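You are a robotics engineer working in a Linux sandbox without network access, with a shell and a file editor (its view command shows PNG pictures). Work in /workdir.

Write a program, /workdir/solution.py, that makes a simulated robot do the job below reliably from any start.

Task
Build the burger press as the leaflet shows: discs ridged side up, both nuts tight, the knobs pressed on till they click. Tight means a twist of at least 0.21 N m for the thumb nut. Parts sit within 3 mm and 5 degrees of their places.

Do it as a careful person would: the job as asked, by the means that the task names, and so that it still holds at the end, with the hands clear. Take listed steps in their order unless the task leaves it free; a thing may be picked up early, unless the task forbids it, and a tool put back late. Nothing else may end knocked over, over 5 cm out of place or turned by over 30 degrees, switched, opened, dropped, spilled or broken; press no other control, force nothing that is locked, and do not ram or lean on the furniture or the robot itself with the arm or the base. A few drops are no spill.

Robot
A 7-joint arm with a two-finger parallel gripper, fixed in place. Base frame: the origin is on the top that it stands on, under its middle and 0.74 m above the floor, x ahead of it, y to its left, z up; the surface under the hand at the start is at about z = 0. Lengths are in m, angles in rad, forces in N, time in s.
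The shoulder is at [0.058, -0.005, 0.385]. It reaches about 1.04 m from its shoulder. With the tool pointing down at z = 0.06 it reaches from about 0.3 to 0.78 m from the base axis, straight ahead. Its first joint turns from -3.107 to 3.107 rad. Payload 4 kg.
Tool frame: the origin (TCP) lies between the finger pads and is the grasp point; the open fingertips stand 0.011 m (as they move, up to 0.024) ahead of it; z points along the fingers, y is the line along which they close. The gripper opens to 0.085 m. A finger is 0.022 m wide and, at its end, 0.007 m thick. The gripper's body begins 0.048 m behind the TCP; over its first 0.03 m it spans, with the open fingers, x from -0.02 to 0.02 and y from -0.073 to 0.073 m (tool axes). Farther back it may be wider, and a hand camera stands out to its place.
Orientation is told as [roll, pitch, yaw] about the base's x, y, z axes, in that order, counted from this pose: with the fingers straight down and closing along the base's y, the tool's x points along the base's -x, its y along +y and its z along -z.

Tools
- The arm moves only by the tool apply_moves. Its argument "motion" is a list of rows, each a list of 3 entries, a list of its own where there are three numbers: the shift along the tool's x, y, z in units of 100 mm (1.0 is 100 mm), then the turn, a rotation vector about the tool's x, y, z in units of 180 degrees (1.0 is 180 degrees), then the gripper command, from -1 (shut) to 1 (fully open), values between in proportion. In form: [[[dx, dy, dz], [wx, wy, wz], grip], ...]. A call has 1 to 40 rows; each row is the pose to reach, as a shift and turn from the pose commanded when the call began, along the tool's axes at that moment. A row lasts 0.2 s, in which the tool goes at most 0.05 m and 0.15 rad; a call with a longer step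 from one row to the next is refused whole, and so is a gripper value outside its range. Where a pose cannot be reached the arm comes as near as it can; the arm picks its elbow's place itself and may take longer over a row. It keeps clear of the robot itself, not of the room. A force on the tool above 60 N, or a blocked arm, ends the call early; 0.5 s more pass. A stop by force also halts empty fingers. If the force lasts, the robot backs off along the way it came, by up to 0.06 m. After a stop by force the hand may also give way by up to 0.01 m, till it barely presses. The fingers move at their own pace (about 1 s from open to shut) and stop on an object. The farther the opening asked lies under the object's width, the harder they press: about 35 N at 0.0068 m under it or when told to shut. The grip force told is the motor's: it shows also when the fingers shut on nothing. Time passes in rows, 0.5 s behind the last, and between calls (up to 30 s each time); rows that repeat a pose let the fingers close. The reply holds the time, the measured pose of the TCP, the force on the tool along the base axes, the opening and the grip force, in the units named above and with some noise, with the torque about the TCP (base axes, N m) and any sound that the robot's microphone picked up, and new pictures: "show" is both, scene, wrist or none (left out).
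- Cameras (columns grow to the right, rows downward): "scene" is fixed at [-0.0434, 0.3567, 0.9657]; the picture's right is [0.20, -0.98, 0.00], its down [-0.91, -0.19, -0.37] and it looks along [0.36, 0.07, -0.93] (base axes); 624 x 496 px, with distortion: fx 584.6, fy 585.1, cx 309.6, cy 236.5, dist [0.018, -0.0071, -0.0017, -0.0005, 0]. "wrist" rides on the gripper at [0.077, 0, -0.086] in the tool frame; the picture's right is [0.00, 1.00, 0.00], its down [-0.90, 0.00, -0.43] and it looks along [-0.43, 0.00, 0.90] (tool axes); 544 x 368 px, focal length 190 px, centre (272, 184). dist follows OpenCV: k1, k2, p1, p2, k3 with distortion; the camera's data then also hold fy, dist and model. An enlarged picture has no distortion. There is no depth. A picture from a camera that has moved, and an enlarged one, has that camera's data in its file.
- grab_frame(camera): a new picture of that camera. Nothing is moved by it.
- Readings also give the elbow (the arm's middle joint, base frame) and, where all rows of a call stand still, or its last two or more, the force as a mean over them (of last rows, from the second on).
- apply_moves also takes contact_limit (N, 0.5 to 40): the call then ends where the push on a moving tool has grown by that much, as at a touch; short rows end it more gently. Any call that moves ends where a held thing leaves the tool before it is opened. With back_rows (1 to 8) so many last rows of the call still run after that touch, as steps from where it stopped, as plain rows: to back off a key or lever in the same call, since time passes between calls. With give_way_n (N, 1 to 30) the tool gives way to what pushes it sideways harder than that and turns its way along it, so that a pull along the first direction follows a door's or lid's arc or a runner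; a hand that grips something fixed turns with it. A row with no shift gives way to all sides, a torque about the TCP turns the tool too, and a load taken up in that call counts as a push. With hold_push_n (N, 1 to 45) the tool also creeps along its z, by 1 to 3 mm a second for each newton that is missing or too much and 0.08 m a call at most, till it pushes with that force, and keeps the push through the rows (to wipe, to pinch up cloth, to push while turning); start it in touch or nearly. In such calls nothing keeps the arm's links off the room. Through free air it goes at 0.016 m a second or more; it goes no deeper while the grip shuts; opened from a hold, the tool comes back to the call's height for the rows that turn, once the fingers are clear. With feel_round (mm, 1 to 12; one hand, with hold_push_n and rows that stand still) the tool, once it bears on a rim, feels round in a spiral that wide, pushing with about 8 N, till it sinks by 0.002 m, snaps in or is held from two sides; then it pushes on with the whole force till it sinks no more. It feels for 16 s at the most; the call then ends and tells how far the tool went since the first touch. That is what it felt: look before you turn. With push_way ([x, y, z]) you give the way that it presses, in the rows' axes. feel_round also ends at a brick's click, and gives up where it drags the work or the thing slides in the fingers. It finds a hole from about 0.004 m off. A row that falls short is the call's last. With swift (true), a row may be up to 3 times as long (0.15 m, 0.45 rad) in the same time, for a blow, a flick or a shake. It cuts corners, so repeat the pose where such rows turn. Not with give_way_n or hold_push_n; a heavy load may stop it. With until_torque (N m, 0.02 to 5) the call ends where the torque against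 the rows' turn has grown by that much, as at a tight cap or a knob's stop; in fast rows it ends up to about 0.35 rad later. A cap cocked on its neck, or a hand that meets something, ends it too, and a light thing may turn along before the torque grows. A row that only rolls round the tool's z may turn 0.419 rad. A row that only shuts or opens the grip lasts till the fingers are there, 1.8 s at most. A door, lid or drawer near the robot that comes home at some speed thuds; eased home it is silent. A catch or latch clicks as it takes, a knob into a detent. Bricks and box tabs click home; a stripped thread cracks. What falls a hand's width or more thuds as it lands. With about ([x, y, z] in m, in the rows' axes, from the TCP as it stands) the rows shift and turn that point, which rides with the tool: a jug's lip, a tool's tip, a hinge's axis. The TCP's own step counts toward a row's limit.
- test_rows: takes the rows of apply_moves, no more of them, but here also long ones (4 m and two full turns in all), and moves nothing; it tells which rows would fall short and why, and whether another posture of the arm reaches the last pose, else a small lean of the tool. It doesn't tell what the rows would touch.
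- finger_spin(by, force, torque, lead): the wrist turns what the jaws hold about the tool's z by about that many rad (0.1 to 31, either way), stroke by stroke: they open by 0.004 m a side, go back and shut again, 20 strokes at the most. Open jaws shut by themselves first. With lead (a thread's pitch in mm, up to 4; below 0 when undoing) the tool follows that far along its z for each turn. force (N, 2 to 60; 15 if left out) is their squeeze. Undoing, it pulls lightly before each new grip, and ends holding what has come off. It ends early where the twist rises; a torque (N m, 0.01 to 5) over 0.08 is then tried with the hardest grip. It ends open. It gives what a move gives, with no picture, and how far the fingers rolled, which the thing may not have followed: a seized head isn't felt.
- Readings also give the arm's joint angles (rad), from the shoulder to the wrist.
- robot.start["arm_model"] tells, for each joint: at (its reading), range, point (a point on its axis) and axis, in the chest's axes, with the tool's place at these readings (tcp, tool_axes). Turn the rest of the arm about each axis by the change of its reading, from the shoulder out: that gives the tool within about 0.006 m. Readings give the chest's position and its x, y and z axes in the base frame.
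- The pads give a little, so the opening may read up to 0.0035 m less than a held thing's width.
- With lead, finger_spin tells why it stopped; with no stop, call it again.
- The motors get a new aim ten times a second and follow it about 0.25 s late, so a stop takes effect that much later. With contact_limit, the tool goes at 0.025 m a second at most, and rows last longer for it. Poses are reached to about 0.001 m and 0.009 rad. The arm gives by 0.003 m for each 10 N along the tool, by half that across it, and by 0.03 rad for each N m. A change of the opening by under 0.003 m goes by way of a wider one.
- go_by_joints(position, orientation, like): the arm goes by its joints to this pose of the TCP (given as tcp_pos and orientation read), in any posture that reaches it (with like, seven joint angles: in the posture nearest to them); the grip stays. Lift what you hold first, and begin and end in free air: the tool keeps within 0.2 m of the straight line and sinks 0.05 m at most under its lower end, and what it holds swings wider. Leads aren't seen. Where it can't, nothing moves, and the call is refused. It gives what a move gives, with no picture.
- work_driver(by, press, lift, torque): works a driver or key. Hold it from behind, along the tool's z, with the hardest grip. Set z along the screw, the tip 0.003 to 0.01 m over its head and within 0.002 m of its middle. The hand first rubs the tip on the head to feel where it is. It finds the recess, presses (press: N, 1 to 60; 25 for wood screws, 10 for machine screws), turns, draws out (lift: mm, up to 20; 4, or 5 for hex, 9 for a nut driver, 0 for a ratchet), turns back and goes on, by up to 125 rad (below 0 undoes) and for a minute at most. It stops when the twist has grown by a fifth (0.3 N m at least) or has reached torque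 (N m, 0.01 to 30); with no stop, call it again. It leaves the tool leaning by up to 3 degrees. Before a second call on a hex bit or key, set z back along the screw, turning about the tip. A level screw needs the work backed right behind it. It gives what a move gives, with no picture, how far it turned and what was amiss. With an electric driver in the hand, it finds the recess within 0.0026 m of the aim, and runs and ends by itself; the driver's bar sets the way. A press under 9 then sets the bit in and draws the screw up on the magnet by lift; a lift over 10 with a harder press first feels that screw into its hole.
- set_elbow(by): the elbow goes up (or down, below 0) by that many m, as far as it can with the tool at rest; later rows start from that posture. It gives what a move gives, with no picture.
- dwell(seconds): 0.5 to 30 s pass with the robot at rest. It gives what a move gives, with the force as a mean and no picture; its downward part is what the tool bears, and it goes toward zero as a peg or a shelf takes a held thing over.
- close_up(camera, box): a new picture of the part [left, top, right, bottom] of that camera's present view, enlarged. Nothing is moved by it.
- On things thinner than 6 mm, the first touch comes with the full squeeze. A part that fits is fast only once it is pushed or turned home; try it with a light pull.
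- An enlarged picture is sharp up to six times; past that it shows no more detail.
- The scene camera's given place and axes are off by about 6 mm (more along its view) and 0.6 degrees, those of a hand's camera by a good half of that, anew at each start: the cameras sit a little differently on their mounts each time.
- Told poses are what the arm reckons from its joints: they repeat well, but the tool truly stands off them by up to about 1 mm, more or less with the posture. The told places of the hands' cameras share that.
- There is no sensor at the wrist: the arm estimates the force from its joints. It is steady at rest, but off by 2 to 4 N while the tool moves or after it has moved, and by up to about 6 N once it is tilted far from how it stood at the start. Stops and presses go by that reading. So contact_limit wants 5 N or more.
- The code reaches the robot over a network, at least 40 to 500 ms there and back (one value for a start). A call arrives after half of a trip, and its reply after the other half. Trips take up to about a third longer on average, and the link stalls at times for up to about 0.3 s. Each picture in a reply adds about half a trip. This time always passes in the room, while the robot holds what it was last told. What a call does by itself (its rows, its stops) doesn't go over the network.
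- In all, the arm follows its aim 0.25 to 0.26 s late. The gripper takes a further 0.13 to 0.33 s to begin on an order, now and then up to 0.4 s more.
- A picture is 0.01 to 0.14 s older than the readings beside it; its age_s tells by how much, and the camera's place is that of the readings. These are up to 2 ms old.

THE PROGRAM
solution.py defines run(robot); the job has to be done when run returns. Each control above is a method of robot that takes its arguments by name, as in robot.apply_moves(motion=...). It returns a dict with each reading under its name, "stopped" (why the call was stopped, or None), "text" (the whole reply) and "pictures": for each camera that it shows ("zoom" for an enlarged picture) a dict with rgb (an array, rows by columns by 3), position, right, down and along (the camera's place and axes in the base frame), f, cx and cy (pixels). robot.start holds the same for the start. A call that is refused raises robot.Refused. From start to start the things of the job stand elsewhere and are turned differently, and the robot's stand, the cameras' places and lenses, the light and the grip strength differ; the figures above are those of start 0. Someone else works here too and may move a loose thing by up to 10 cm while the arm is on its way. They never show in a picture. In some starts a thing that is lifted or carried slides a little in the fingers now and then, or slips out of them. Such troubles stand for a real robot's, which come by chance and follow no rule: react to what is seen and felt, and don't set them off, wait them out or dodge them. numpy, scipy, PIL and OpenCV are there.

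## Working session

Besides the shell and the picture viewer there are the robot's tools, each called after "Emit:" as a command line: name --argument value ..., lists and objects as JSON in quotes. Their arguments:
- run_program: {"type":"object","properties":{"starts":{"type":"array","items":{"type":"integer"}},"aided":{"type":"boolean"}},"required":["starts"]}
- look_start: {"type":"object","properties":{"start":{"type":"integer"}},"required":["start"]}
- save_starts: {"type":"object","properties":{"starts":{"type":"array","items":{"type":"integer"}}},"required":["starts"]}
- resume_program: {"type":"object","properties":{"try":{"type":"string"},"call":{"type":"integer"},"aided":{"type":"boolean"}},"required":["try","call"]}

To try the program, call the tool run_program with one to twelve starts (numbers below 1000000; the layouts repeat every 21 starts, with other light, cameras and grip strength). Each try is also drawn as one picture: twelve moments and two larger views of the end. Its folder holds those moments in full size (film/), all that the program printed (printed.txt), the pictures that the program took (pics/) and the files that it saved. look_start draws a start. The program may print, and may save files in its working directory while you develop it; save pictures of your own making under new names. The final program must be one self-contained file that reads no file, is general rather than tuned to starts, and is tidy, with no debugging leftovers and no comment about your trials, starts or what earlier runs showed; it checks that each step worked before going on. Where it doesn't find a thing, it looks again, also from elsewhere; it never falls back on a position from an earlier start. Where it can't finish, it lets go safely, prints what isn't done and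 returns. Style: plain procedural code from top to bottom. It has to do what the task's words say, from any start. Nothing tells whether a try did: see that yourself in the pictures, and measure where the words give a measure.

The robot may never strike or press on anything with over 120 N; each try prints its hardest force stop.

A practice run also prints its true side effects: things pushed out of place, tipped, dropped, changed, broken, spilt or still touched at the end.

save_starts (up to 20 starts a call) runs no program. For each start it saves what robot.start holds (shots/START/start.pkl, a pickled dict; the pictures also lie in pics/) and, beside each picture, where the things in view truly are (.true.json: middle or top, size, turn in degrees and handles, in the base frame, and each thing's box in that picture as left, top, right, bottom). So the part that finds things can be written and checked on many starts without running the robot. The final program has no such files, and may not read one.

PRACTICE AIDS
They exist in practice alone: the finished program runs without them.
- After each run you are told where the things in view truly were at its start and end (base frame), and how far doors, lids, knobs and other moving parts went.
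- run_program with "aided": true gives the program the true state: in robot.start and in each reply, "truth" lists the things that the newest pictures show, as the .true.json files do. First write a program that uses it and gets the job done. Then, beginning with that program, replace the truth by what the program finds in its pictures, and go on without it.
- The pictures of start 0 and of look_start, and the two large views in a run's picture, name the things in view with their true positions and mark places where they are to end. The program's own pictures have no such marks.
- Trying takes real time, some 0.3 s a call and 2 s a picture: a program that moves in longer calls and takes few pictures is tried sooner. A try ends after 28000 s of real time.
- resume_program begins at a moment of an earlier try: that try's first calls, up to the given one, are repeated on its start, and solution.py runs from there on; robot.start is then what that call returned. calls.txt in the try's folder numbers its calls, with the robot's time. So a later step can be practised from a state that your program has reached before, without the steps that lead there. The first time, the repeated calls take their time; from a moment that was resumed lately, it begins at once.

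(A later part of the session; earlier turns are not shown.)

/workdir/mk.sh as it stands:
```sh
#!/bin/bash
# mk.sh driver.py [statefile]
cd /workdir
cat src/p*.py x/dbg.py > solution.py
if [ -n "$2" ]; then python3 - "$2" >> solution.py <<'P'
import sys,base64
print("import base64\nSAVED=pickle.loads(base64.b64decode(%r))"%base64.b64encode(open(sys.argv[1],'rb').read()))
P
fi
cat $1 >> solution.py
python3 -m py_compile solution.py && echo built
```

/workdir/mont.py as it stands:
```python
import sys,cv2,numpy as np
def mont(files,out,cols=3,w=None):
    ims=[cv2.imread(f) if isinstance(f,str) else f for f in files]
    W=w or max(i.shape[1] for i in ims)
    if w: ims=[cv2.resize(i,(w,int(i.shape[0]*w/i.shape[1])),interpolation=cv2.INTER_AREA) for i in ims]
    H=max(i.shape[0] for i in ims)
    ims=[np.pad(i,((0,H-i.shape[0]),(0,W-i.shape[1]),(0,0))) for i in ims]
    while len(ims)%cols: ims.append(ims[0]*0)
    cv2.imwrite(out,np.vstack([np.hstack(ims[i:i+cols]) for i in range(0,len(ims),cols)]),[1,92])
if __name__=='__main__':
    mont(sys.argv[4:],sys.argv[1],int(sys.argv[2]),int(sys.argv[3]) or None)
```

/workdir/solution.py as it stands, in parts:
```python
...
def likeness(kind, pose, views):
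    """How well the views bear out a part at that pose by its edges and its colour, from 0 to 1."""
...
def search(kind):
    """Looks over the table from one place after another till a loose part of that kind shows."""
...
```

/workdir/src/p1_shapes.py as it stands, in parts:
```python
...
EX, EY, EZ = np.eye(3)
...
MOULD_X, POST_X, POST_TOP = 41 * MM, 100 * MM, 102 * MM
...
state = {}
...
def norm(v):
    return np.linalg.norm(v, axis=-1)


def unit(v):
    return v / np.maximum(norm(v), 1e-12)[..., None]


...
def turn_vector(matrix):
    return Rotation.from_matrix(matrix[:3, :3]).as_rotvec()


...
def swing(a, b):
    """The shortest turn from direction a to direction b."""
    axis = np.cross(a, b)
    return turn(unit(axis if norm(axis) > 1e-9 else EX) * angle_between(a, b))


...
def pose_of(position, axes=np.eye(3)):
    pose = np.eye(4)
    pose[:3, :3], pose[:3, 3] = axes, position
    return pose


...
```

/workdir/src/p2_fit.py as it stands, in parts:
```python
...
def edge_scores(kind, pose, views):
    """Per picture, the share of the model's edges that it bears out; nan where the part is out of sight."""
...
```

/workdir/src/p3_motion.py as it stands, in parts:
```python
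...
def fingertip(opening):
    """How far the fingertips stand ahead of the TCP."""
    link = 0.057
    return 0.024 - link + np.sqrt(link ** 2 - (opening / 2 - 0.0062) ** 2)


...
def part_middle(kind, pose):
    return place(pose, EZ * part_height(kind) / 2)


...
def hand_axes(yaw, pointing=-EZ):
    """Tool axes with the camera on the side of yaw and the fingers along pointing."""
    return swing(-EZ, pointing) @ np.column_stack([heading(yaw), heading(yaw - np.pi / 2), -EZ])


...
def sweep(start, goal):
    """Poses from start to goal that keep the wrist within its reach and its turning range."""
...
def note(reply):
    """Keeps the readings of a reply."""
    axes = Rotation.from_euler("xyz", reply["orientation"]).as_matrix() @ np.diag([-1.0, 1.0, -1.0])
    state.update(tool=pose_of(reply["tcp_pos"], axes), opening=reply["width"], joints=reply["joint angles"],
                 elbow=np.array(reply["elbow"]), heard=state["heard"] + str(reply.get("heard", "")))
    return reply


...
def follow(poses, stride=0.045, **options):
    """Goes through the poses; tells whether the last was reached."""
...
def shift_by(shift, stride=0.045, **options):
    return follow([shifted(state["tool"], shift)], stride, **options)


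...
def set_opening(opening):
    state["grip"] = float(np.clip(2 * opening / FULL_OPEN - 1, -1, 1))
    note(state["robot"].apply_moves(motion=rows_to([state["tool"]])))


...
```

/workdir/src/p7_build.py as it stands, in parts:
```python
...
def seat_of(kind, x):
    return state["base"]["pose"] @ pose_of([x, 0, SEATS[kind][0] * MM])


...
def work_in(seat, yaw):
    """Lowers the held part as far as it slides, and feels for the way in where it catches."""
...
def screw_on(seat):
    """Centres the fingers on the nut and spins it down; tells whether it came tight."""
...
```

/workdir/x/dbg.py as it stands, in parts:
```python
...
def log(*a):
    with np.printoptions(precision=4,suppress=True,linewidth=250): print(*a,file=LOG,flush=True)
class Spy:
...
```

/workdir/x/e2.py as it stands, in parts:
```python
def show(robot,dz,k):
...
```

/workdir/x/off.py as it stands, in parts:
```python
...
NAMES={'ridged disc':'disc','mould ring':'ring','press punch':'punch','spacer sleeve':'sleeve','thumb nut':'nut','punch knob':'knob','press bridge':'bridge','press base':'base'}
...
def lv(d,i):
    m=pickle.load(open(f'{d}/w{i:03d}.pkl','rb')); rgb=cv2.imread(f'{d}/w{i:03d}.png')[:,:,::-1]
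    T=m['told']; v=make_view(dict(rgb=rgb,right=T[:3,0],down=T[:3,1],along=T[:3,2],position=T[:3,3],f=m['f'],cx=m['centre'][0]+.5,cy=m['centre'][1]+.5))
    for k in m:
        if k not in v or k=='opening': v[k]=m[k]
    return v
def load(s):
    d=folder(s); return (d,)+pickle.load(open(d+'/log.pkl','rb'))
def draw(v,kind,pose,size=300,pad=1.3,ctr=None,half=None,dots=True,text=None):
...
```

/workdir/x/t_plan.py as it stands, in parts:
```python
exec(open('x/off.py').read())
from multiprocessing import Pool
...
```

```bash
cd /workdir && python3 - <<'EOF'
import re,numpy as np
i=0
for l in open('survey.txt'):
    if 'press base' in l:
        c=eval(re.search(r'\[.*?\]',l)[0]); y=np.radians(float(re.search(r'yaw=(\S+)',l)[1])); d=np.array([np.cos(y),np.sin(y)])
        print(i,np.round(sorted(np.linalg.norm(np.array(c[:2])-[.06,0]+s*d) for s in(-.1,.1)),3).tolist(),end='; '); i+=1
EOF
echo; grep -h finger runs/019_start*/log.txt | grep -o "strokes: [0-9]* .*" | cut -d' ' -f3- | sort | uniq -c; sed -n 765,775p runs/019_start2/log.txt | cut -c1-250; grep finger runs/019_start6/log.txt | tail -6 | cut -c60-300;  grep "fit screw_on" runs/019_start6/log.txt | cut -c1-200; python3 mont.py v/a.jpg 4 400 runs/019_start2/w0{17,27,20}.png runs/019_start12/w0{17,36}.png runs/019_start6/w1{46,47,51}.png runs/019_start1/w0{79,81,87,88}.png
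```

```text
0 [0.453, 0.64]; 1 [0.354, 0.447]; 2 [0.269, 0.409]; 3 [0.248, 0.394]; 4 [0.31, 0.456]; 5 [0.366, 0.498]; 6 [0.268, 0.351]; 7 [0.275, 0.422]; 8 [0.423, 0.605]; 9 [0.257, 0.4]; 10 [0.285, 0.332]; 11 [0.251, 0.407]; 12 [0.221, 0.419]; 13 [0.268, 0.411]; 14 [0.349, 0.48]; 15 [0.355, 0.492]; 16 [0.255, 0.425]; 17 [0.364, 0.425]; 18 [0.25, 0.316]; 19 [0.351, 0.41]; 20 [0.25, 0.402]; 
     33 stopped: the twist at the wrist rose to the torque asked for
# sits_on nut<[326.8,42.5,80.2] z[-0.003,0.0,1.0]> <[326.1,43.2,80.0] z[0.0,0.0,1.0]> -> True  cpu 0.0 v201
# fit_part nut 0.1 -> None  cpu 1.3 v201
CHECKPOINT knob 677
# put_down -> True  cpu 0.0 v201
# put_down -> True  cpu 0.0 v201
[678] test would fall short: row 25, 26, 37, 38, 39 (row 25: joint 6, 7 at its end (1 is at the shoulder); short by 0.013 m and 0.192 rad; another posture of the arm reaches the last pose)
[679] test would fall short: row 26, 27 (row 26: joint 7 at its end (1 is at the shoulder); short by 0.006 m and 0.244 rad; another posture of the arm reaches the last pose)
[680] test would fall short: row 25, 26, 36, 37, 38, 39 (row 25: joint 7 at its end (1 is at the shoulder); short by 0.038 m and 0.454 rad; another posture of the arm reaches the last pose)
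[681] test_rows REFUSED row 39 goes too far
[682] apply_ 5  t=1368.0 p=[0.3263,0.0449,0.2996] o=[0.007,-0.002,-2.368] F=[1.9,0.9,-0.3] T=[-0.13,0.29,-0.23] w=0.05 g=0.1 q=[-0.4,0.1,-0.7,2.2,-3.1,-0.9,-2.6]
e': 15, 'torque': 0.35, 'lead': 1.25} t=985.7 p=[0.3255,0.2293,0.108] o=[0.0,-0.005,1.248] F=[1.4,-0.1,-0.6] T=[0.02,0.31,0.09] w=0.0426 g=0.0 q=[1.1,0.7,0.5,2.2,-0.9,0.4,-1.8] fingers rolled: 9.966 strokes: 8
': 60, 'torque': 0.35, 'lead': 1.25} t=1044.6 p=[0.3249,0.2289,0.1096] o=[-0.003,0.003,2.173] F=[-0.6,0.7,1.1] T=[0.0,0.03,0.13] w=0.0433 g=0.1 q=[0.9,0.7,0.3,2.2,-0.5,0.3,-1.1] fingers rolled: 5.376 strokes: 6
': 60, 'torque': 0.35, 'lead': 1.25} t=1080.5 p=[0.3252,0.2292,0.1091] o=[0.0,0.0,1.803] F=[0.3,-0.7,-0.2] T=[0.19,0.17,0.05] w=0.0437 g=0.1 q=[1.0,0.7,0.4,2.2,-0.7,0.4,-1.4] fingers rolled: 4.276 strokes: 5
': 60, 'torque': 0.35, 'lead': 1.25} t=1124.0 p=[0.3253,0.2286,0.1089] o=[0.0,-0.002,-3.007] F=[1.3,-0.7,-0.3] T=[0.08,0.29,0.12] w=0.0429 g=0.0 q=[0.7,0.7,0.1,2.2,-0.1,0.3,-0.5] fingers rolled: 2.618 strokes: 5 stopped: the twist at the wri
e': 60, 'torque': 0.35, 'lead': 1.25} t=1137.1 p=[0.3254,0.2291,0.1089] o=[-0.002,-0.001,0.079] F=[0.1,0.7,0.7] T=[-0.02,0.15,0.02] w=0.0429 g=0.1 q=[1.3,0.8,0.8,2.2,-1.1,0.6,-2.7] fingers rolled: 3.194 strokes: 2
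': 60, 'torque': 0.35, 'lead': 1.25} t=1171.3 p=[0.3246,0.2288,0.1092] o=[0.0,-0.007,2.939] F=[0.3,0.3,1.1] T=[-0.02,0.08,0.11] w=0.0433 g=0.0 q=[0.8,0.7,0.1,2.2,-0.2,0.3,-0.7] fingers rolled: 3.438 strokes: 3
   fit screw_on nut (v125) <[324.8,28.8,84.4] z[0.0,0.0,1.0]> moved [ 0.9 -0.1 -0.6] [0.7922]
   fit screw_on nut (v126) <[324.4,29.1,82.2] z[0.0,0.0,1.0]> moved [0.5 0.2 0.7] [0.8116]
   fit screw_on nut (v127) <[324.4,28.9,80.8] z[0.0,0.0,1.0]> moved [0.5 0.  0.3] [0.7647]
   fit screw_on nut (v128) <[324.7,28.8,80.2] z[0.0,0.0,1.0]> moved [ 0.8 -0.  -0. ] [0.789]
   fit screw_on nut (v129) <[324.6,28.9,80.7] z[0.0,0.0,1.0]> moved [0.6 0.  0.7] [0.7815]
   fit screw_on nut (v130) <[324.4,28.8,80.6] z[0.0,0.0,1.0]> moved [ 0.5 -0.  -0. ] [0.8076]
   fit screw_on nut (v144) <[325.5,228.3,84.8] z[0.0,0.0,1.0]> moved [ 0.2  0.2 -0.1] [0.8599]
   fit screw_on nut (v145) <[325.2,228.9,81.7] z[0.0,0.0,1.0]> moved [-0.1  0.8 -0.1] [0.8044]
   fit screw_on nut (v146) <[325.1,228.4,80.5] z[0.0,0.0,1.0]> moved [-0.2  0.3  0.5] [0.7934]
   fit screw_on nut (v147) <[325.3,228.3,80.3] z[0.0,0.0,1.0]> moved [0.1 0.2 0.3] [0.7881]
   fit screw_on nut (v148) <[325.5,228.4,80.2] z[0.0,0.0,1.0]> moved [0.2 0.3 0.2] [0.7983]
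   fit screw_on nut (v149) <[325.4,228.6,80.0] z[0.0,0.0,1.0]> moved [0.1 0.5 0. ] [0.8302]
   fit screw_on nut (v150) <[325.2,228.8,80.1] z[0.0,0.0,1.0]> moved [-0.1  0.7  0.1] [0.7748]
   fit screw_on nut (v151) <[325.4,228.6,80.2] z[0.0,0.0,1.0]> moved [0.1 0.5 0.2] [0.7824]
```

View /workdir/v/a.jpg

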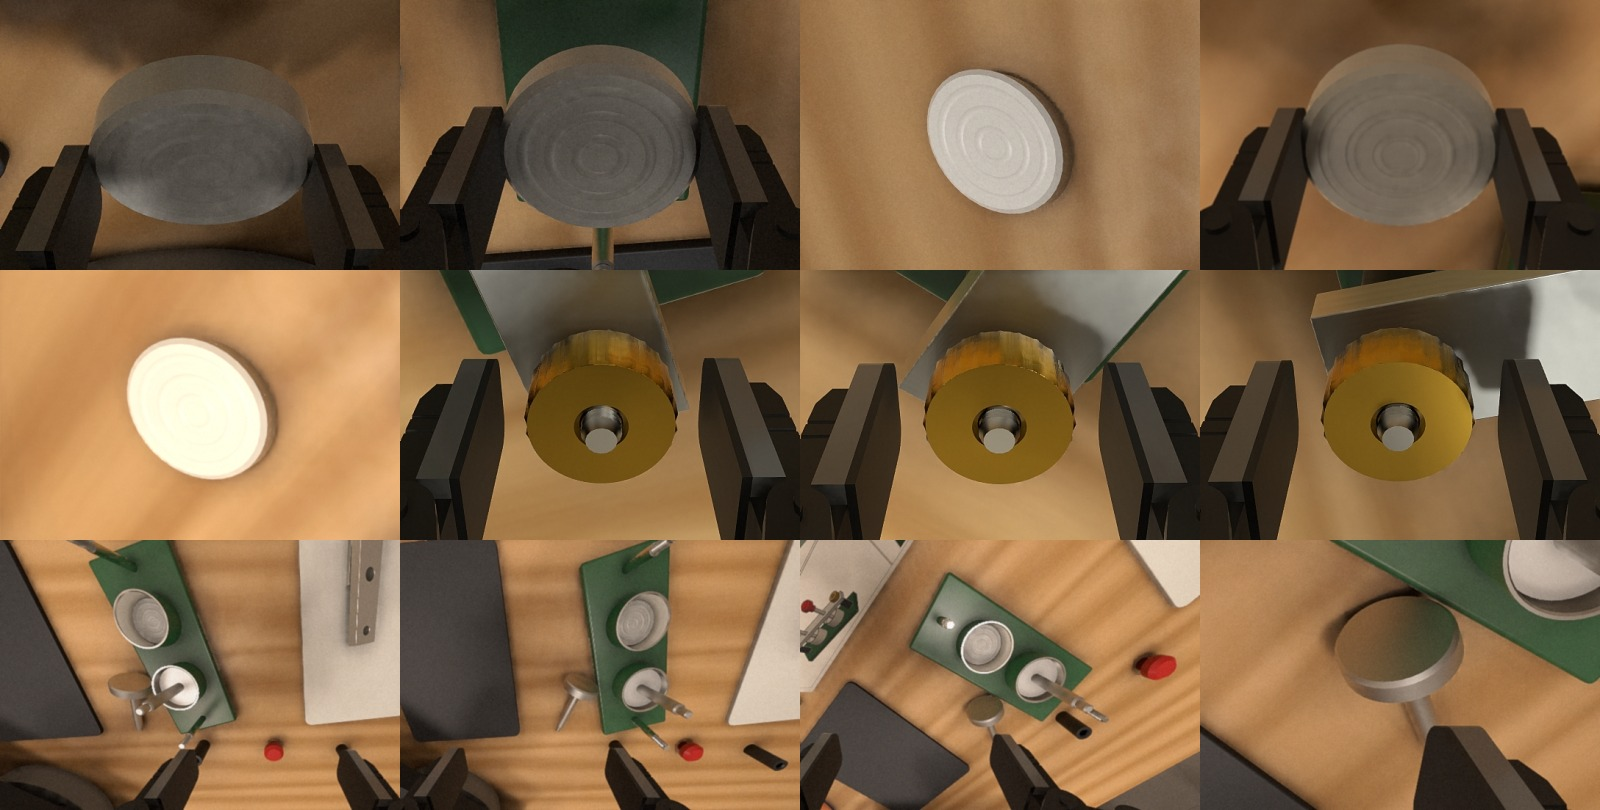

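```bash
cd /workdir && cat > x/e9.py <<'EOF'
def run(robot):
    global NUT_TORQUE
    robot=Spy(robot)
    state.update(SAVED,robot=robot,heard='',ahead=0.1)
    note(robot.start)
    seat=seat_of('nut',-POST_X)
    def yaw(): return [t['yaw'] for t in robot.grab_frame(camera='wrist')['truth'] if 'nut' in t['name'] and t['centre'][2]>.05]
    NUT_TORQUE=.25
    work_in(seat,np.pi)
    screw_on(seat)
    home=pose_of(seat[:3,3]+EZ*(.005+fingertip(.029)),hand_axes(-.14))
    def back(): follow(sweep(state['tool'],home)[1:])
    def roll(a,step,**k):
        n=int(abs(a)/step); return note(robot.apply_moves(motion=[[[0,0,0],[0,0,a*(i+1)/n/np.pi],state['grip']] for i in range(n)],**k))
    def ang(): return round(float(turn_vector(np.linalg.inv(home)@state['tool'])[2]),2)
    log('R tight',yaw()); back()
    for T in (.03,.06,.1,.15):
        r=roll(.6,.04,until_torque=T); log('R air',T,bool(r['stopped']),ang()); back()
    set_opening(0); roll(-.7,.1); set_opening(.04); log('R loosened',yaw()); back()
    for T in (.05,.1,.15,.2,.25,.3,.35,.4,.5):
        set_opening(0); T0=r and robot.dwell(seconds=.5)['wrist_torque'][2]; r=roll(.9,.03,until_torque=T); log('R nut',T,bool(r['stopped']),ang(),yaw(),T0,r['wrist_torque'][2]); set_opening(.04); back()
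    shift_by(EZ*.009); set_opening(0); log('R F0',robot.dwell(seconds=.5)['mean force'])
    for i in range(7):
        r=note(robot.apply_moves(motion=[[[0,0,.02],[0,0,0],-1]])); log('R push',r['tcp_pos'][2],r['contact_force'])
        if r['tcp_pos'][2]<.106: break
    set_opening(.04); shift_by(EZ*.05)
EOF
./mk.sh x/e9.py runs/014_start11/state_339.pkl
```

```text
built
```

Emit:
resume_program --try "runs/014_start11" --call 339 --aided true

```text
start 11: the program ran to its end; ended at 708 s after 95 calls; force stops 0; side effects: none; picture: runs/020_start11/film.png
truly, at the start (base frame, m): press base middle [0.381, 0.035, 0.051], turned -136.0 degrees; ridged disc middle [0.586, 0.286, 0.014], turned -135.0 degrees; mould ring middle [0.649, 0.222, 0.026], turned -135.0 degrees; press punch middle [0.751, 0.188, 0.058], turned 138.0 degrees; spacer sleeve middle [0.159, -0.314, 0.032], turned 43.0 degrees; ridged disc middle [0.416, 0.236, 0.006], turned -120.0 degrees; mould ring middle [0.527, 0.169, 0.026], turned -154.0 degrees; press punch middle [0.594, 0.1, 0.058], turned -169.0 degrees; spacer sleeve middle [0.299, -0.1, 0.032], turned 70.0 degrees; press bridge middle [0.474, -0.03, 0.006], turned -124.0 degrees; thumb nut middle [0.129, -0.279, 0.017], turned 151.0 degrees; punch knob middle [0.156, -0.1, 0.023], turned -84.0 degrees; thumb nut middle [0.236, -0.258, 0.017], turned 169.0 degrees; punch knob middle [0.377, -0.307, 0.015], turned -70.0 degrees; press leaflet middle [0.627, -0.173, 0.133], turned -134.0 degrees; press parts board middle [0.223, -0.195, 0.009], turned -135.0 degrees
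truly, at the end (base frame, m): press base middle [0.381, 0.035, 0.051], turned -136.0 degrees; mould ring middle [0.352, 0.007, 0.038], turned -116.0 degrees; press punch middle [0.352, 0.006, 0.082], turned 173.0 degrees; spacer sleeve middle [0.31, -0.035, 0.044], turned 174.0 degrees; mould ring middle [0.411, 0.063, 0.038], turned -128.0 degrees; press punch middle [0.411, 0.063, 0.082], turned -134.0 degrees; spacer sleeve middle [0.453, 0.106, 0.044], turned 66.0 degrees; press bridge middle [0.381, 0.035, 0.074], turned -136.0 degrees; thumb nut middle [0.129, -0.279, 0.017], turned 151.0 degrees; punch knob middle [0.156, -0.1, 0.023], turned -84.0 degrees; thumb nut middle [0.31, -0.035, 0.089], turned 69.0 degrees; punch knob middle [0.377, -0.307, 0.015], turned -70.0 degrees; press parts board middle [0.223, -0.195, 0.009], turned -135.0 degrees; press leaflet middle [0.627, -0.173, 0.133], turned -134.0 degrees; mould board middle [0.617, 0.189, 0.004], turned -135.0 degrees
```

```bash
cd /workdir && grep "^R " runs/020_start11/log.txt; grep finger runs/020_start11/log.txt | grep -o "fingers.*"; grep -c "in row" runs/020_start11/log.txt;  grep until_t runs/020_start11/log.txt | grep -o "\] [a-z][a-z]* [a-z].*\|\] [a-z]*:.*" | cut -c1-160| sed 's/[0-9]//g' | sort | uniq -c
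```

```text
R tight [72.0]
R air 0.03 True 0.3
R air 0.06 True 0.37
R air 0.1 False 0.6
R air 0.15 False 0.6
R loosened [73.0]
R nut 0.05 True 0.0 [73.0] 0.02 -0.04
R nut 0.1 True 0.0 [73.0] 0.34 0.2
R nut 0.15 True 0.01 [73.0] 0.27 0.04
R nut 0.2 False 0.9 [72.0] 0.17 0.17
R nut 0.25 True 0.48 [71.0] 0.08 0.02
R nut 0.3 False 0.89 [71.0] -0.05 0.1
R nut 0.35 True 0.02 [70.0] 0.08 0.11
R nut 0.4 False 0.89 [70.0] 0.16 0.09
R nut 0.5 False 0.9 [69.0] 0.01 0.01
R F0 [-1.09, -0.27, 1.49]
R push 0.1172 [-1.8, -0.2, 7.4]
R push 0.1172 [-2.0, -0.1, 12.6]
R push 0.116 [-2.1, -0.6, 13.7]
R push 0.1137 [-1.1, -0.8, 13.4]
R push 0.1123 [-1.3, 0.1, 13.9]
R push 0.1097 [-0.6, -0.1, 14.1]
R push 0.1096 [-0.5, 1.4, 19.4]
fingers rolled: 14.486 strokes: 6
fingers rolled: 12.566 strokes: 5
fingers rolled: 10.542 strokes: 6 stopped: the twist at the wrist rose to the torque asked for
fingers rolled: 0.017 strokes: 2 stopped: the twist at the wrist rose to the torque asked for
8
      7 ] stopped in row : the torque grew by the amount asked; the commanded pose is now the measured one
```

```bash
cd /workdir && cat > x/nutyaw.py <<'EOF'
import re,sys,pickle,numpy as np
for d in sys.argv[1:]:
    L=open(d+'/log.txt').read().split('\n'); g=max(map(float,re.findall(r' g=([\d.]+)','\n'.join(L)))); out=[]; last=None
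    for l in L:
        m=re.search(r"finger.*'force': (\d+).*rolled: ([-\d.]+) strokes: (\d+)(.*)",l)
        if m: roll=float(m[2]); tag=m[1]+('T' if 'twist' in m[4] else '')
        m=re.search(r'fit screw_on nut \(v(\d+)\) <(\[.*?\])',l)
        if m:
            t=pickle.load(open(f'{d}/w{int(m[1]):03d}.pkl','rb'))['truth']; p=np.array(eval(m[2]))/1e3
            y=[x['yaw'] for x in t if 'nut' in x['name'] and np.linalg.norm(x['centre'][:2]-p[:2])<.01]
            if y and last is not None:
                turned=(last-y[0]); ex=(turned-np.degrees(roll)+180)%360-180
                out.append(f'{tag}:ex{ex:+.0f}' if roll>7 else f'{tag}:{(turned+180)%360-180:+.0f}')
            last=y[0] if y else None
        if l.startswith('# screw_on'): out.append('||'); last=None
    print(d[-8:],g,' '.join(out))
EOF
python3 x/nutyaw.py runs/019_start{6,5,10,2,3,7,9,8}
```

```text
9_start6 23.5 15:ex-1 15T:ex-36 60T:+0 60:+1 60T:+1 || 15:ex+1 15:ex-103 60:+1 60:+1 60T:+1 60:+0 60:+1 ||
9_start5 28.5 15:ex+1 15:ex-41 60T:+0 || 15:ex+1 15T:ex+23 60:+1 60T:+0 ||
_start10 29.6 15:ex+3 15T:ex+13 60T:+2 60T:+2 60:+1 60T:+0 || 15:ex+4 60:+33 60:+68 60:+1 60T:+0 ||
9_start2 30.4 15:ex-1 15T:ex+19 60:+1 60T:+0 || 15:ex+3 15T:ex+17 60:+1 60T:+1 60:+1 60T:+0 ||
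9_start3 41.7 15:ex+4 15T:ex+14 60T:+2 || 15:ex-3 15T:ex+20 60T:+3 ||
9_start7 41.7 15:ex-1 15T:ex+14 60T:+3 || 15:ex-0 15T:ex+6 60T:+3 ||
9_start9 42.7 15:ex+1 15T:ex+12 60T:+3 || 15:ex+1 15T:ex-10 60T:+0 ||
9_start8 44.6 15:ex+2 15T:ex+25 60T:+3 || 15:ex-1 15T:ex+33 60T:+2 ||
```

```bash
cd /workdir && python3 - <<'EOF'
import re,numpy as np
def rows(f):
    for l in open(f):
        m=re.search(r'^\[(\d+)\] (\w+) (\d+) (.*?) t=.*p=(\[.*?\]) o=(\[.*?\]) F=(\[.*?\]) T=(\[.*?\]) w=(\S+) g=(\S+)',l)
        if m: yield int(m[1]),m[2],int(m[3]),m[4],*[np.array(eval(m[i])) for i in (5,6,7,8)],float(m[9]),float(m[10])
R=list(rows('runs/020_start11/log.txt'))
for r in R:
    if 40<r[0]<70: print(r[0],r[1],r[2],r[3],r[5][2],r[6][:2],r[7][2],r[8],r[9])
R=list(rows('runs/019_start5/log.txt')); d=[]
for a,b in zip(R,R[1:]):
    if abs(a[8]-b[8])>.004 and a[9]<1 and b[9]<1 and b[1]=='apply_': d.append((round(b[7][2]-a[7][2],2),round(b[5][2]-a[5][2],3)))
print(np.array(d).T)
EOF
```

```text
41 apply_ 1  3.0 [-0.5 -1.1] 0.26 0.0399 0.0
42 apply_ 1  3.002 [-1.1 -1.3] 0.24 0.0284 20.8
43 dwell 0 {'seconds': 0.5} 3.004 [-0.7  0. ] 0.27 0.0284 20.7
44 apply_ 30 {'until_torque': 0.15} 2.995 [-0.6 -1.9] 0.04 0.0284 20.7
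46 apply_ 1  2.997 [-0.7 -1.9] 0.05 0.0399 0.0
47 apply_ 1  2.997 [-0.7 -1.9] 0.06 0.0399 0.1
48 apply_ 1  3.007 [ 0.3 -0.4] 0.16 0.0284 20.3
49 dwell 0 {'seconds': 0.5} 3.009 [ 0.1 -1.3] 0.17 0.0284 20.4
50 apply_ 30 {'until_torque': 0.2} 2.106 [-1.5 -1.2] 0.17 0.0284 20.9
52 apply_ 1  2.105 [-1.6 -0.9] 0.14 0.0399 0.0
53 apply_ 8  3.0 [ 0.1 -0.9] -0.04 0.0399 0.2
54 apply_ 1  3.0 [-1.2 -3.6] -0.04 0.0284 21.2
55 dwell 0 {'seconds': 0.5} 3.002 [-0.3 -2.2] 0.08 0.0284 20.5
56 apply_ 30 {'until_torque': 0.25} 2.517 [-1.9 -1.2] 0.02 0.0284 20.9
58 apply_ 1  2.519 [-1.9 -0.7] 0.05 0.0396 0.0
59 apply_ 5  3.004 [0.6 1. ] -0.16 0.0396 0.1
60 apply_ 1  3.004 [0.4 1. ] -0.02 0.0284 20.6
61 dwell 0 {'seconds': 0.5} 3.005 [-0.2  0. ] -0.05 0.0284 20.4
62 apply_ 30 {'until_torque': 0.3} 2.107 [-0.7 -0.5] 0.1 0.0284 20.5
64 apply_ 1  2.105 [-1.3 -0.5] 0.01 0.0399 0.1
65 apply_ 8  3.002 [ 0.7 -1.4] -0.07 0.0399 0.0
66 apply_ 1  3.004 [0.6 0.1] 0.01 0.0284 21.0
67 dwell 0 {'seconds': 0.5} 3.005 [-0.6 -1.3] 0.08 0.0284 21.0
68 apply_ 30 {'until_torque': 0.35} 2.979 [-0.8  0.3] 0.11 0.0284 20.6
[[-0.06  -0.01  -0.01   0.02  -0.01  -0.01  -0.01   0.    -0.05  -0.03
   0.01  -0.02  -0.02   0.    -0.04 ]
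 [-0.002  0.    -0.002  0.     0.     0.    -0.002  0.001  0.    -0.001
   0.    -0.001  0.     0.     0.   ]]
```

```bash
cd /workdir && cat > x/nutyaw.py <<'EOF'
import re,sys,pickle,numpy as np
for d in sys.argv[1:]:
    L=open(d+'/log.txt').read().split('\n'); g=max(map(float,re.findall(r' g=([\d.]+)','\n'.join(L)))); out=[]
    def yaw(v,p):
        t=pickle.load(open(f'{d}/w{int(v):03d}.pkl','rb'))['truth']
        y=[x['yaw'] for x in t if 'nut' in x['name'] and np.linalg.norm(x['centre'][:2]-np.array(eval(p))[:2]/1e3)<.01]
        return y[0] if y else np.nan
    for l in L:
        m=re.search(r'# line_up nut .*<(\[.*?\]).* v(\d+)$',l)
        if m: y0=yaw(m[2],m[1]); n=0
        m=re.search(r'fit (?:screw_on|sits_on|nut_height) nut \(v(\d+)\) <(\[.*?\])',l)
        if m:
            n+=1
            if n>2: out.append(f'{(y0-yaw(m[1],m[2])+180)%360-180:.0f}')
        if l.startswith('# fit_part nut'): out.append('||')
    print(d[-8:],g,' '.join(out))
EOF
python3 x/nutyaw.py runs/019_start{6,5,10,2,3,7,9,8}
```

```text
9_start6 23.5 22 22 23 24 24 || 23 24 25 26 26 27 ||
9_start5 28.5 23 23 23 || 24 25 25 26 ||
_start10 29.6 23 25 27 28 28 28 || -43 25 26 26 27 ||
9_start2 30.4 22 23 23 23 || 22 23 24 25 25 26 ||
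9_start3 41.7 26 28 28 || 23 26 29 ||
9_start7 41.7 24 27 27 || 24 27 30 ||
9_start9 42.7 24 27 27 || 27 27 29 ||
9_start8 44.6 25 28 28 || 24 26 29 ||
```

```bash
cd /workdir
cat x/off.py; cat > x/t_like.py <<'EOF'
exec(open('x/off.py').read())
import re,sys,collections
S=collections.defaultdict(list)
for d in sys.argv[1:]:
    sv=pickle.load(open(sorted(glob.glob(d+'/state_*.pkl'))[0],'rb')); state.update(sv)
    for l in open(d+'/log.txt'):
        m=re.search(r'# inspect (\w+)<(\[.*?\]) z(\[.*?\]).*True.* v(\d+)$',l)
        if m and m[1]!='bridge':
            P=pose_of(np.array(eval(m[2]))/1e3,swing(EZ,unit(np.array(eval(m[3])))))
            for i in (int(m[4])-1,int(m[4])):
                v=lv(d,i); S[m[1]].append((round(float(likeness(m[1],P,[v])),2),round(float(edge_scores(m[1],P,[v])[0]),2),d.split('start')[1],i))
for k,v in S.items(): print(k,len(v),np.median([x[0] for x in v]),sorted(v)[:6])
EOF
export OMP_NUM_THREADS=1 OPENBLAS_NUM_THREADS=1; python3 x/t_like.py runs/019_*; for w in pick_up sits_on sight_seat; do echo $w; grep -h "fit $w" runs/019_*/log.txt | awk '{gsub(/[][]/,"",$NF); print $3,$NF}' | sort -k1,1 -k2,2n | awk '{n[$1]++; if(n[$1]<=3) s[$1]=s[$1]" "substr($2,1,4)} END{for(k in s) printf "%s:%s; ",k,s[k]; print ""}'; done
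```

```text
import sys,pickle,time,glob,os,json; sys.path.insert(0,'.')
exec(''.join(open(f).read() for f in sorted(glob.glob('src/p*.py'))))
from mont import mont
np.set_printoptions(precision=3,suppress=True,linewidth=200)
NAMES={'ridged disc':'disc','mould ring':'ring','press punch':'punch','spacer sleeve':'sleeve','thumb nut':'nut','punch knob':'knob','press bridge':'bridge','press base':'base'}
state.update(camera_fix=np.eye(4),room=[],things=[],held=None,opening=.085)
def folder(s): return [f for f in glob.glob(f'runs/01[012]_start{s}')][0]
def lv(d,i):
    m=pickle.load(open(f'{d}/w{i:03d}.pkl','rb')); rgb=cv2.imread(f'{d}/w{i:03d}.png')[:,:,::-1]
    T=m['told']; v=make_view(dict(rgb=rgb,right=T[:3,0],down=T[:3,1],along=T[:3,2],position=T[:3,3],f=m['f'],cx=m['centre'][0]+.5,cy=m['centre'][1]+.5))
    for k in m:
        if k not in v or k=='opening': v[k]=m[k]
    return v
def load(s):
    d=folder(s); return (d,)+pickle.load(open(d+'/log.pkl','rb'))
def draw(v,kind,pose,size=300,pad=1.3,ctr=None,half=None,dots=True,text=None):
    e=model_edges(kind,local(pose,camera_of(v)[:3,3])); P=place(pose,e[:,:3]); u=project(v,P)
    c=(u.max(0)+u.min(0))/2 if ctr is None else project(v,ctr); h=half or max(np.ptp(u,axis=0).max()/2*pad,12); k=size/2/h
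    M=np.array([[k,0,size/2-k*c[0]],[0,k,size/2-k*c[1]]])
    im=cv2.warpAffine(v['rgb'][:,:,::-1],M,(size,size),flags=cv2.INTER_CUBIC)
    if dots:
      for p in u[in_sight(v,P)]@M[:,:2].T+M[:,2]: cv2.circle(im,(int(p[0]*16),int(p[1]*16)),10,(255,0,255),-1,cv2.LINE_AA,4)
    if text: cv2.putText(im,text,(2,12),0,.42,(0,0,0),3,cv2.LINE_AA); cv2.putText(im,text,(2,12),0,.42,(255,255,255),1,cv2.LINE_AA)
    return im
def others(s):
    o={}
    for f in sorted(glob.glob(folder(s)+'/w*.pkl')):
        for t in pickle.load(open(f,'rb'))['truth']:
            if t['name'] not in NAMES: o.setdefault(t['name'],t)
    return o
def tpose(t): return pose_of(np.array(t['centre'])*[1,1,0],turn(EZ*np.radians(t['yaw'])))
disc 72 0.76 [(0.55, 0.55, '12', 47), (0.61, 0.61, '1', 20), (0.65, 0.65, '1', 31), (0.66, 0.66, '8', 27), (0.67, 0.67, '12', 48), (0.67, 0.67, '8', 20)]
ring 50 0.72 [(0.55, 0.55, '3', 44), (0.57, 0.57, '3', 45), (0.58, 0.58, '7', 46), (0.59, 0.59, '8', 36), (0.62, 0.62, '10', 44), (0.63, 0.63, '1', 42)]
punch 44 0.77 [(0.49, 0.49, '1', 75), (0.55, 0.55, '1', 64), (0.55, 0.55, '6', 64), (0.59, 0.59, '10', 58), (0.65, 0.65, '6', 75), (0.66, 0.66, '2', 108)]
sleeve 58 0.875 [(0.42, 0.42, '2', 123), (0.47, 0.47, '10', 89), (0.5, 0.5, '6', 97), (0.51, 0.51, '2', 134), (0.64, 0.64, '10', 91), (0.66, 0.66, '12', 106)]
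nut 82 0.765 [(0.44, 0.44, '10', 146), (0.44, 0.44, '2', 180), (0.45, 0.45, '2', 175), (0.49, 0.49, '10', 131), (0.61, 0.61, '6', 176), (0.63, 0.63, '6', 179)]
knob 30 0.815 [(0.54, 0.54, '9', 157), (0.55, 0.55, '10', 181), (0.62, 0.62, '3', 150), (0.63, 0.63, '7', 161), (0.71, 0.71, '9', 147), (0.72, 0.72, '8', 140)]
pick_up
nut: 0.61 0.62 0.67; punch: 0.01 0.69 0.69; ring: 0.60 0.61 0.65; knob: 0.70 0.82 0.83; bridge: 0.81 0.82 0.83; disc: 0.03 0.04 0.63; sleeve: 0.80 0.81 0.81; 
sits_on
nut: 0.69 0.71 0.71; punch: 0.55 0.57 0.58; ring: 0.60 0.61 0.61; knob: 0.82 0.84 0.86; bridge: 0.62 0.64 0.66; disc: 0.72 0.73 0.74; sleeve: 0.61 0.64 0.66; 
sight_seat
boss: 0.68 0.69 0.71; rod: 0.73 0.74 0.75; ring: 0.72 0.75 0.75; disc: 0.69 0.72 0.72; post: 0.51 0.60 0.63; 
```

```bash
cd /workdir && export OMP_NUM_THREADS=1 OPENBLAS_NUM_THREADS=1; cat > x/show.py <<'EOF'
# show.py run:view ... draws the pose logged next after that view
exec(open('x/off.py').read())
import re
ims=[]
for a in sys.argv[1:]:
    d,i=a.split(':'); d='runs/'+d.replace('_','_start'); i=int(i)
    v=lv(d,i); state['camera_fix']=v['fix']
    for l in open(d+'/log.txt'):
        m=re.search(r'# inspect (\w+)<(\[.*?\]) z(\[.*?\]).* v(\d+)$',l)
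        if m and int(m[4])>=i: break
    P=pose_of(np.array(eval(m[2]))/1e3,swing(EZ,unit(np.array(eval(m[3])))))
    t=min((t for t in v['truth'] or [] if NAMES.get(t['name'])==m[1]),key=lambda t:norm(t['centre']-P[:3,3]),default=None)
    print(a,m[1],part_middle(m[1],P),round(np.degrees(np.arccos(P[2,2]))),t and (t['centre'],t['tilt']))
    ims.append(draw(v,m[1],P,260,1.6,text=a))
mont(ims,'v/a.jpg',min(5,len(ims)),260)
EOF
python3 x/show.py 019_2:122 019_2:123 019_2:134 019_10:89 019_6:97 019_10:146 019_2:180 019_2:175 019_10:131 019_12:36; sed -n 625,640p runs/019_start2/log.txt | cut -c1-210
```

```text
019_2:122 sleeve [ 0.584 -0.139  0.032] 0 ([0.585, -0.138, 0.032], 0)
019_2:123 sleeve [ 0.584 -0.139  0.032] 0 ([0.585, -0.138, 0.032], 0)
019_2:134 sleeve [ 0.722 -0.012  0.024] 0 ([0.723, -0.012, 0.024], 0)
019_10:89 sleeve [0.547 0.117 0.011] 90 ([0.547, 0.117, 0.01], 90)
019_6:97 sleeve [0.543 0.255 0.032] 0 ([0.543, 0.255, 0.032], 0)
019_10:146 nut [0.446 0.18  0.009] 1 ([0.446, 0.18, 0.009], 0)
019_2:180 nut [ 0.417 -0.307  0.015] 90 ([0.417, -0.306, 0.014], 90)
019_2:175 nut [ 0.746 -0.276  0.015] 90 ([0.746, -0.276, 0.015], 90)
019_10:131 nut [0.473 0.023 0.008] 2 ([0.474, 0.023, 0.009], 0)
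019_12:36 disc [ 0.306 -0.249  0.007] 0 ([0.307, -0.249, 0.006], 0)
[541] apply_ 5  t=884.8 p=[0.7463,-0.2762,0.0845] o=[0.003,0.173,2.365] F=[0.3,-0.8,-1.1] T=[-0.03,0.09,-0.13] w=0.0437 g=0.1 q=[-0.2,1.3,0.4,0.7,-0.3,1.0,-0.3]
   fit pick_up nut (v174) <[746.7,-275.4,15.0] z[0.712,-0.702,-0.002]> moved [ 0.2 -0.   0. ] [0.7151]
[543] apply_ 1  t=886.2 p=[0.7509,-0.2786,0.0614] o=[-0.005,0.171,2.363] F=[0.0,-0.5,-0.2] T=[-0.05,0.1,-0.19] w=0.0437 g=0.0 q=[-0.3,1.3,0.4,0.7,-0.3,1.0,-0.3]
[544] apply_ 1 {'contact_limit': 9} t=888.2 p=[0.7512,-0.2808,0.0288] o=[-0.003,0.168,2.363] F=[0.6,-0.8,-0.5] T=[0.05,0.14,-0.07] w=0.0437 g=0.2 q=[-0.3,1.4,0.4,0.6,-0.3,1.0,-0.3]
[545] apply_ 1  t=889.8 p=[0.7515,-0.2805,0.0295] o=[0.003,0.166,2.365] F=[0.2,-1.2,-0.9] T=[0.2,0.03,-0.06] w=0.0281 g=29.6 q=[-0.3,1.4,0.4,0.6,-0.3,1.0,-0.3]
[546] apply_ 5  t=891.6 p=[0.7477,-0.2773,0.073] o=[0.003,0.166,2.365] F=[-0.3,-1.2,-2.5] T=[0.21,0.03,-0.1] w=0.0067 g=1.0 q=[-0.2,1.3,0.4,0.7,-0.4,1.0,-0.3]
[547] dwell 0 {'seconds': 1} t=893.4 p=[0.7477,-0.2774,0.0725] o=[0.003,0.166,2.365] F=[0.2,-1.2,-2.5] T=[0.08,0.12,0.0] w=0.0 g=24.3 q=[-0.2,1.3,0.4,0.7,-0.4,1.0,-0.3]
[548] apply_ 1  t=895.5 p=[0.7477,-0.2774,0.0723] o=[0.003,0.166,2.365] F=[0.0,-1.0,-2.3] T=[0.08,0.09,0.03] w=0.0847 g=0.2 q=[-0.2,1.3,0.4,0.7,-0.4,1.0,-0.3]
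# lift_clear -> False  cpu 0.0 v174
# pick_up nut<[746.4,-275.4,15.0] z[0.712,-0.702,-0.002]> s0.55 -> False  cpu 1.0 v174
# put_down -> True  cpu 0.0 v174
# put_down -> True  cpu 0.0 v174
[550] apply_ 7  t=898.0 p=[0.6293,-0.3457,0.1243] o=[0.002,0.005,2.759] F=[1.4,0.3,-0.1] T=[0.0,0.19,-0.05] w=0.0847 g=0.0 q=[-0.4,1.1,0.3,0.9,-0.3,1.1,0.3]
[553] apply_ 8  t=901.3 p=[0.7156,-0.1419,0.1283] o=[-0.002,0.0,2.76] F=[0.6,-0.1,-1.7] T=[-0.03,0.1,-0.05] w=0.0847 g=0.0 q=[-0.1,1.1,0.3,0.8,-0.3,1.2,-0.0]
# inspect nut<[739.7,-269.8,14.9] z[0.704,-0.71,-0.003]> -> True  cpu 0.6 v176
# plan_grasps nut<[739.7,-269.8,14.9] z[0.704,-0.71,-0.003]> -> ((<[746.2,-276.4,31.0] z[0.12,-0.121,-0.985]> 0.043) (<[744.2,-274.4,30.3] z[0.239,-0.241,-0.941]> 0.043) (<[742.4,-272.6,29.1] z[0.35,-0.353,-0.8
```

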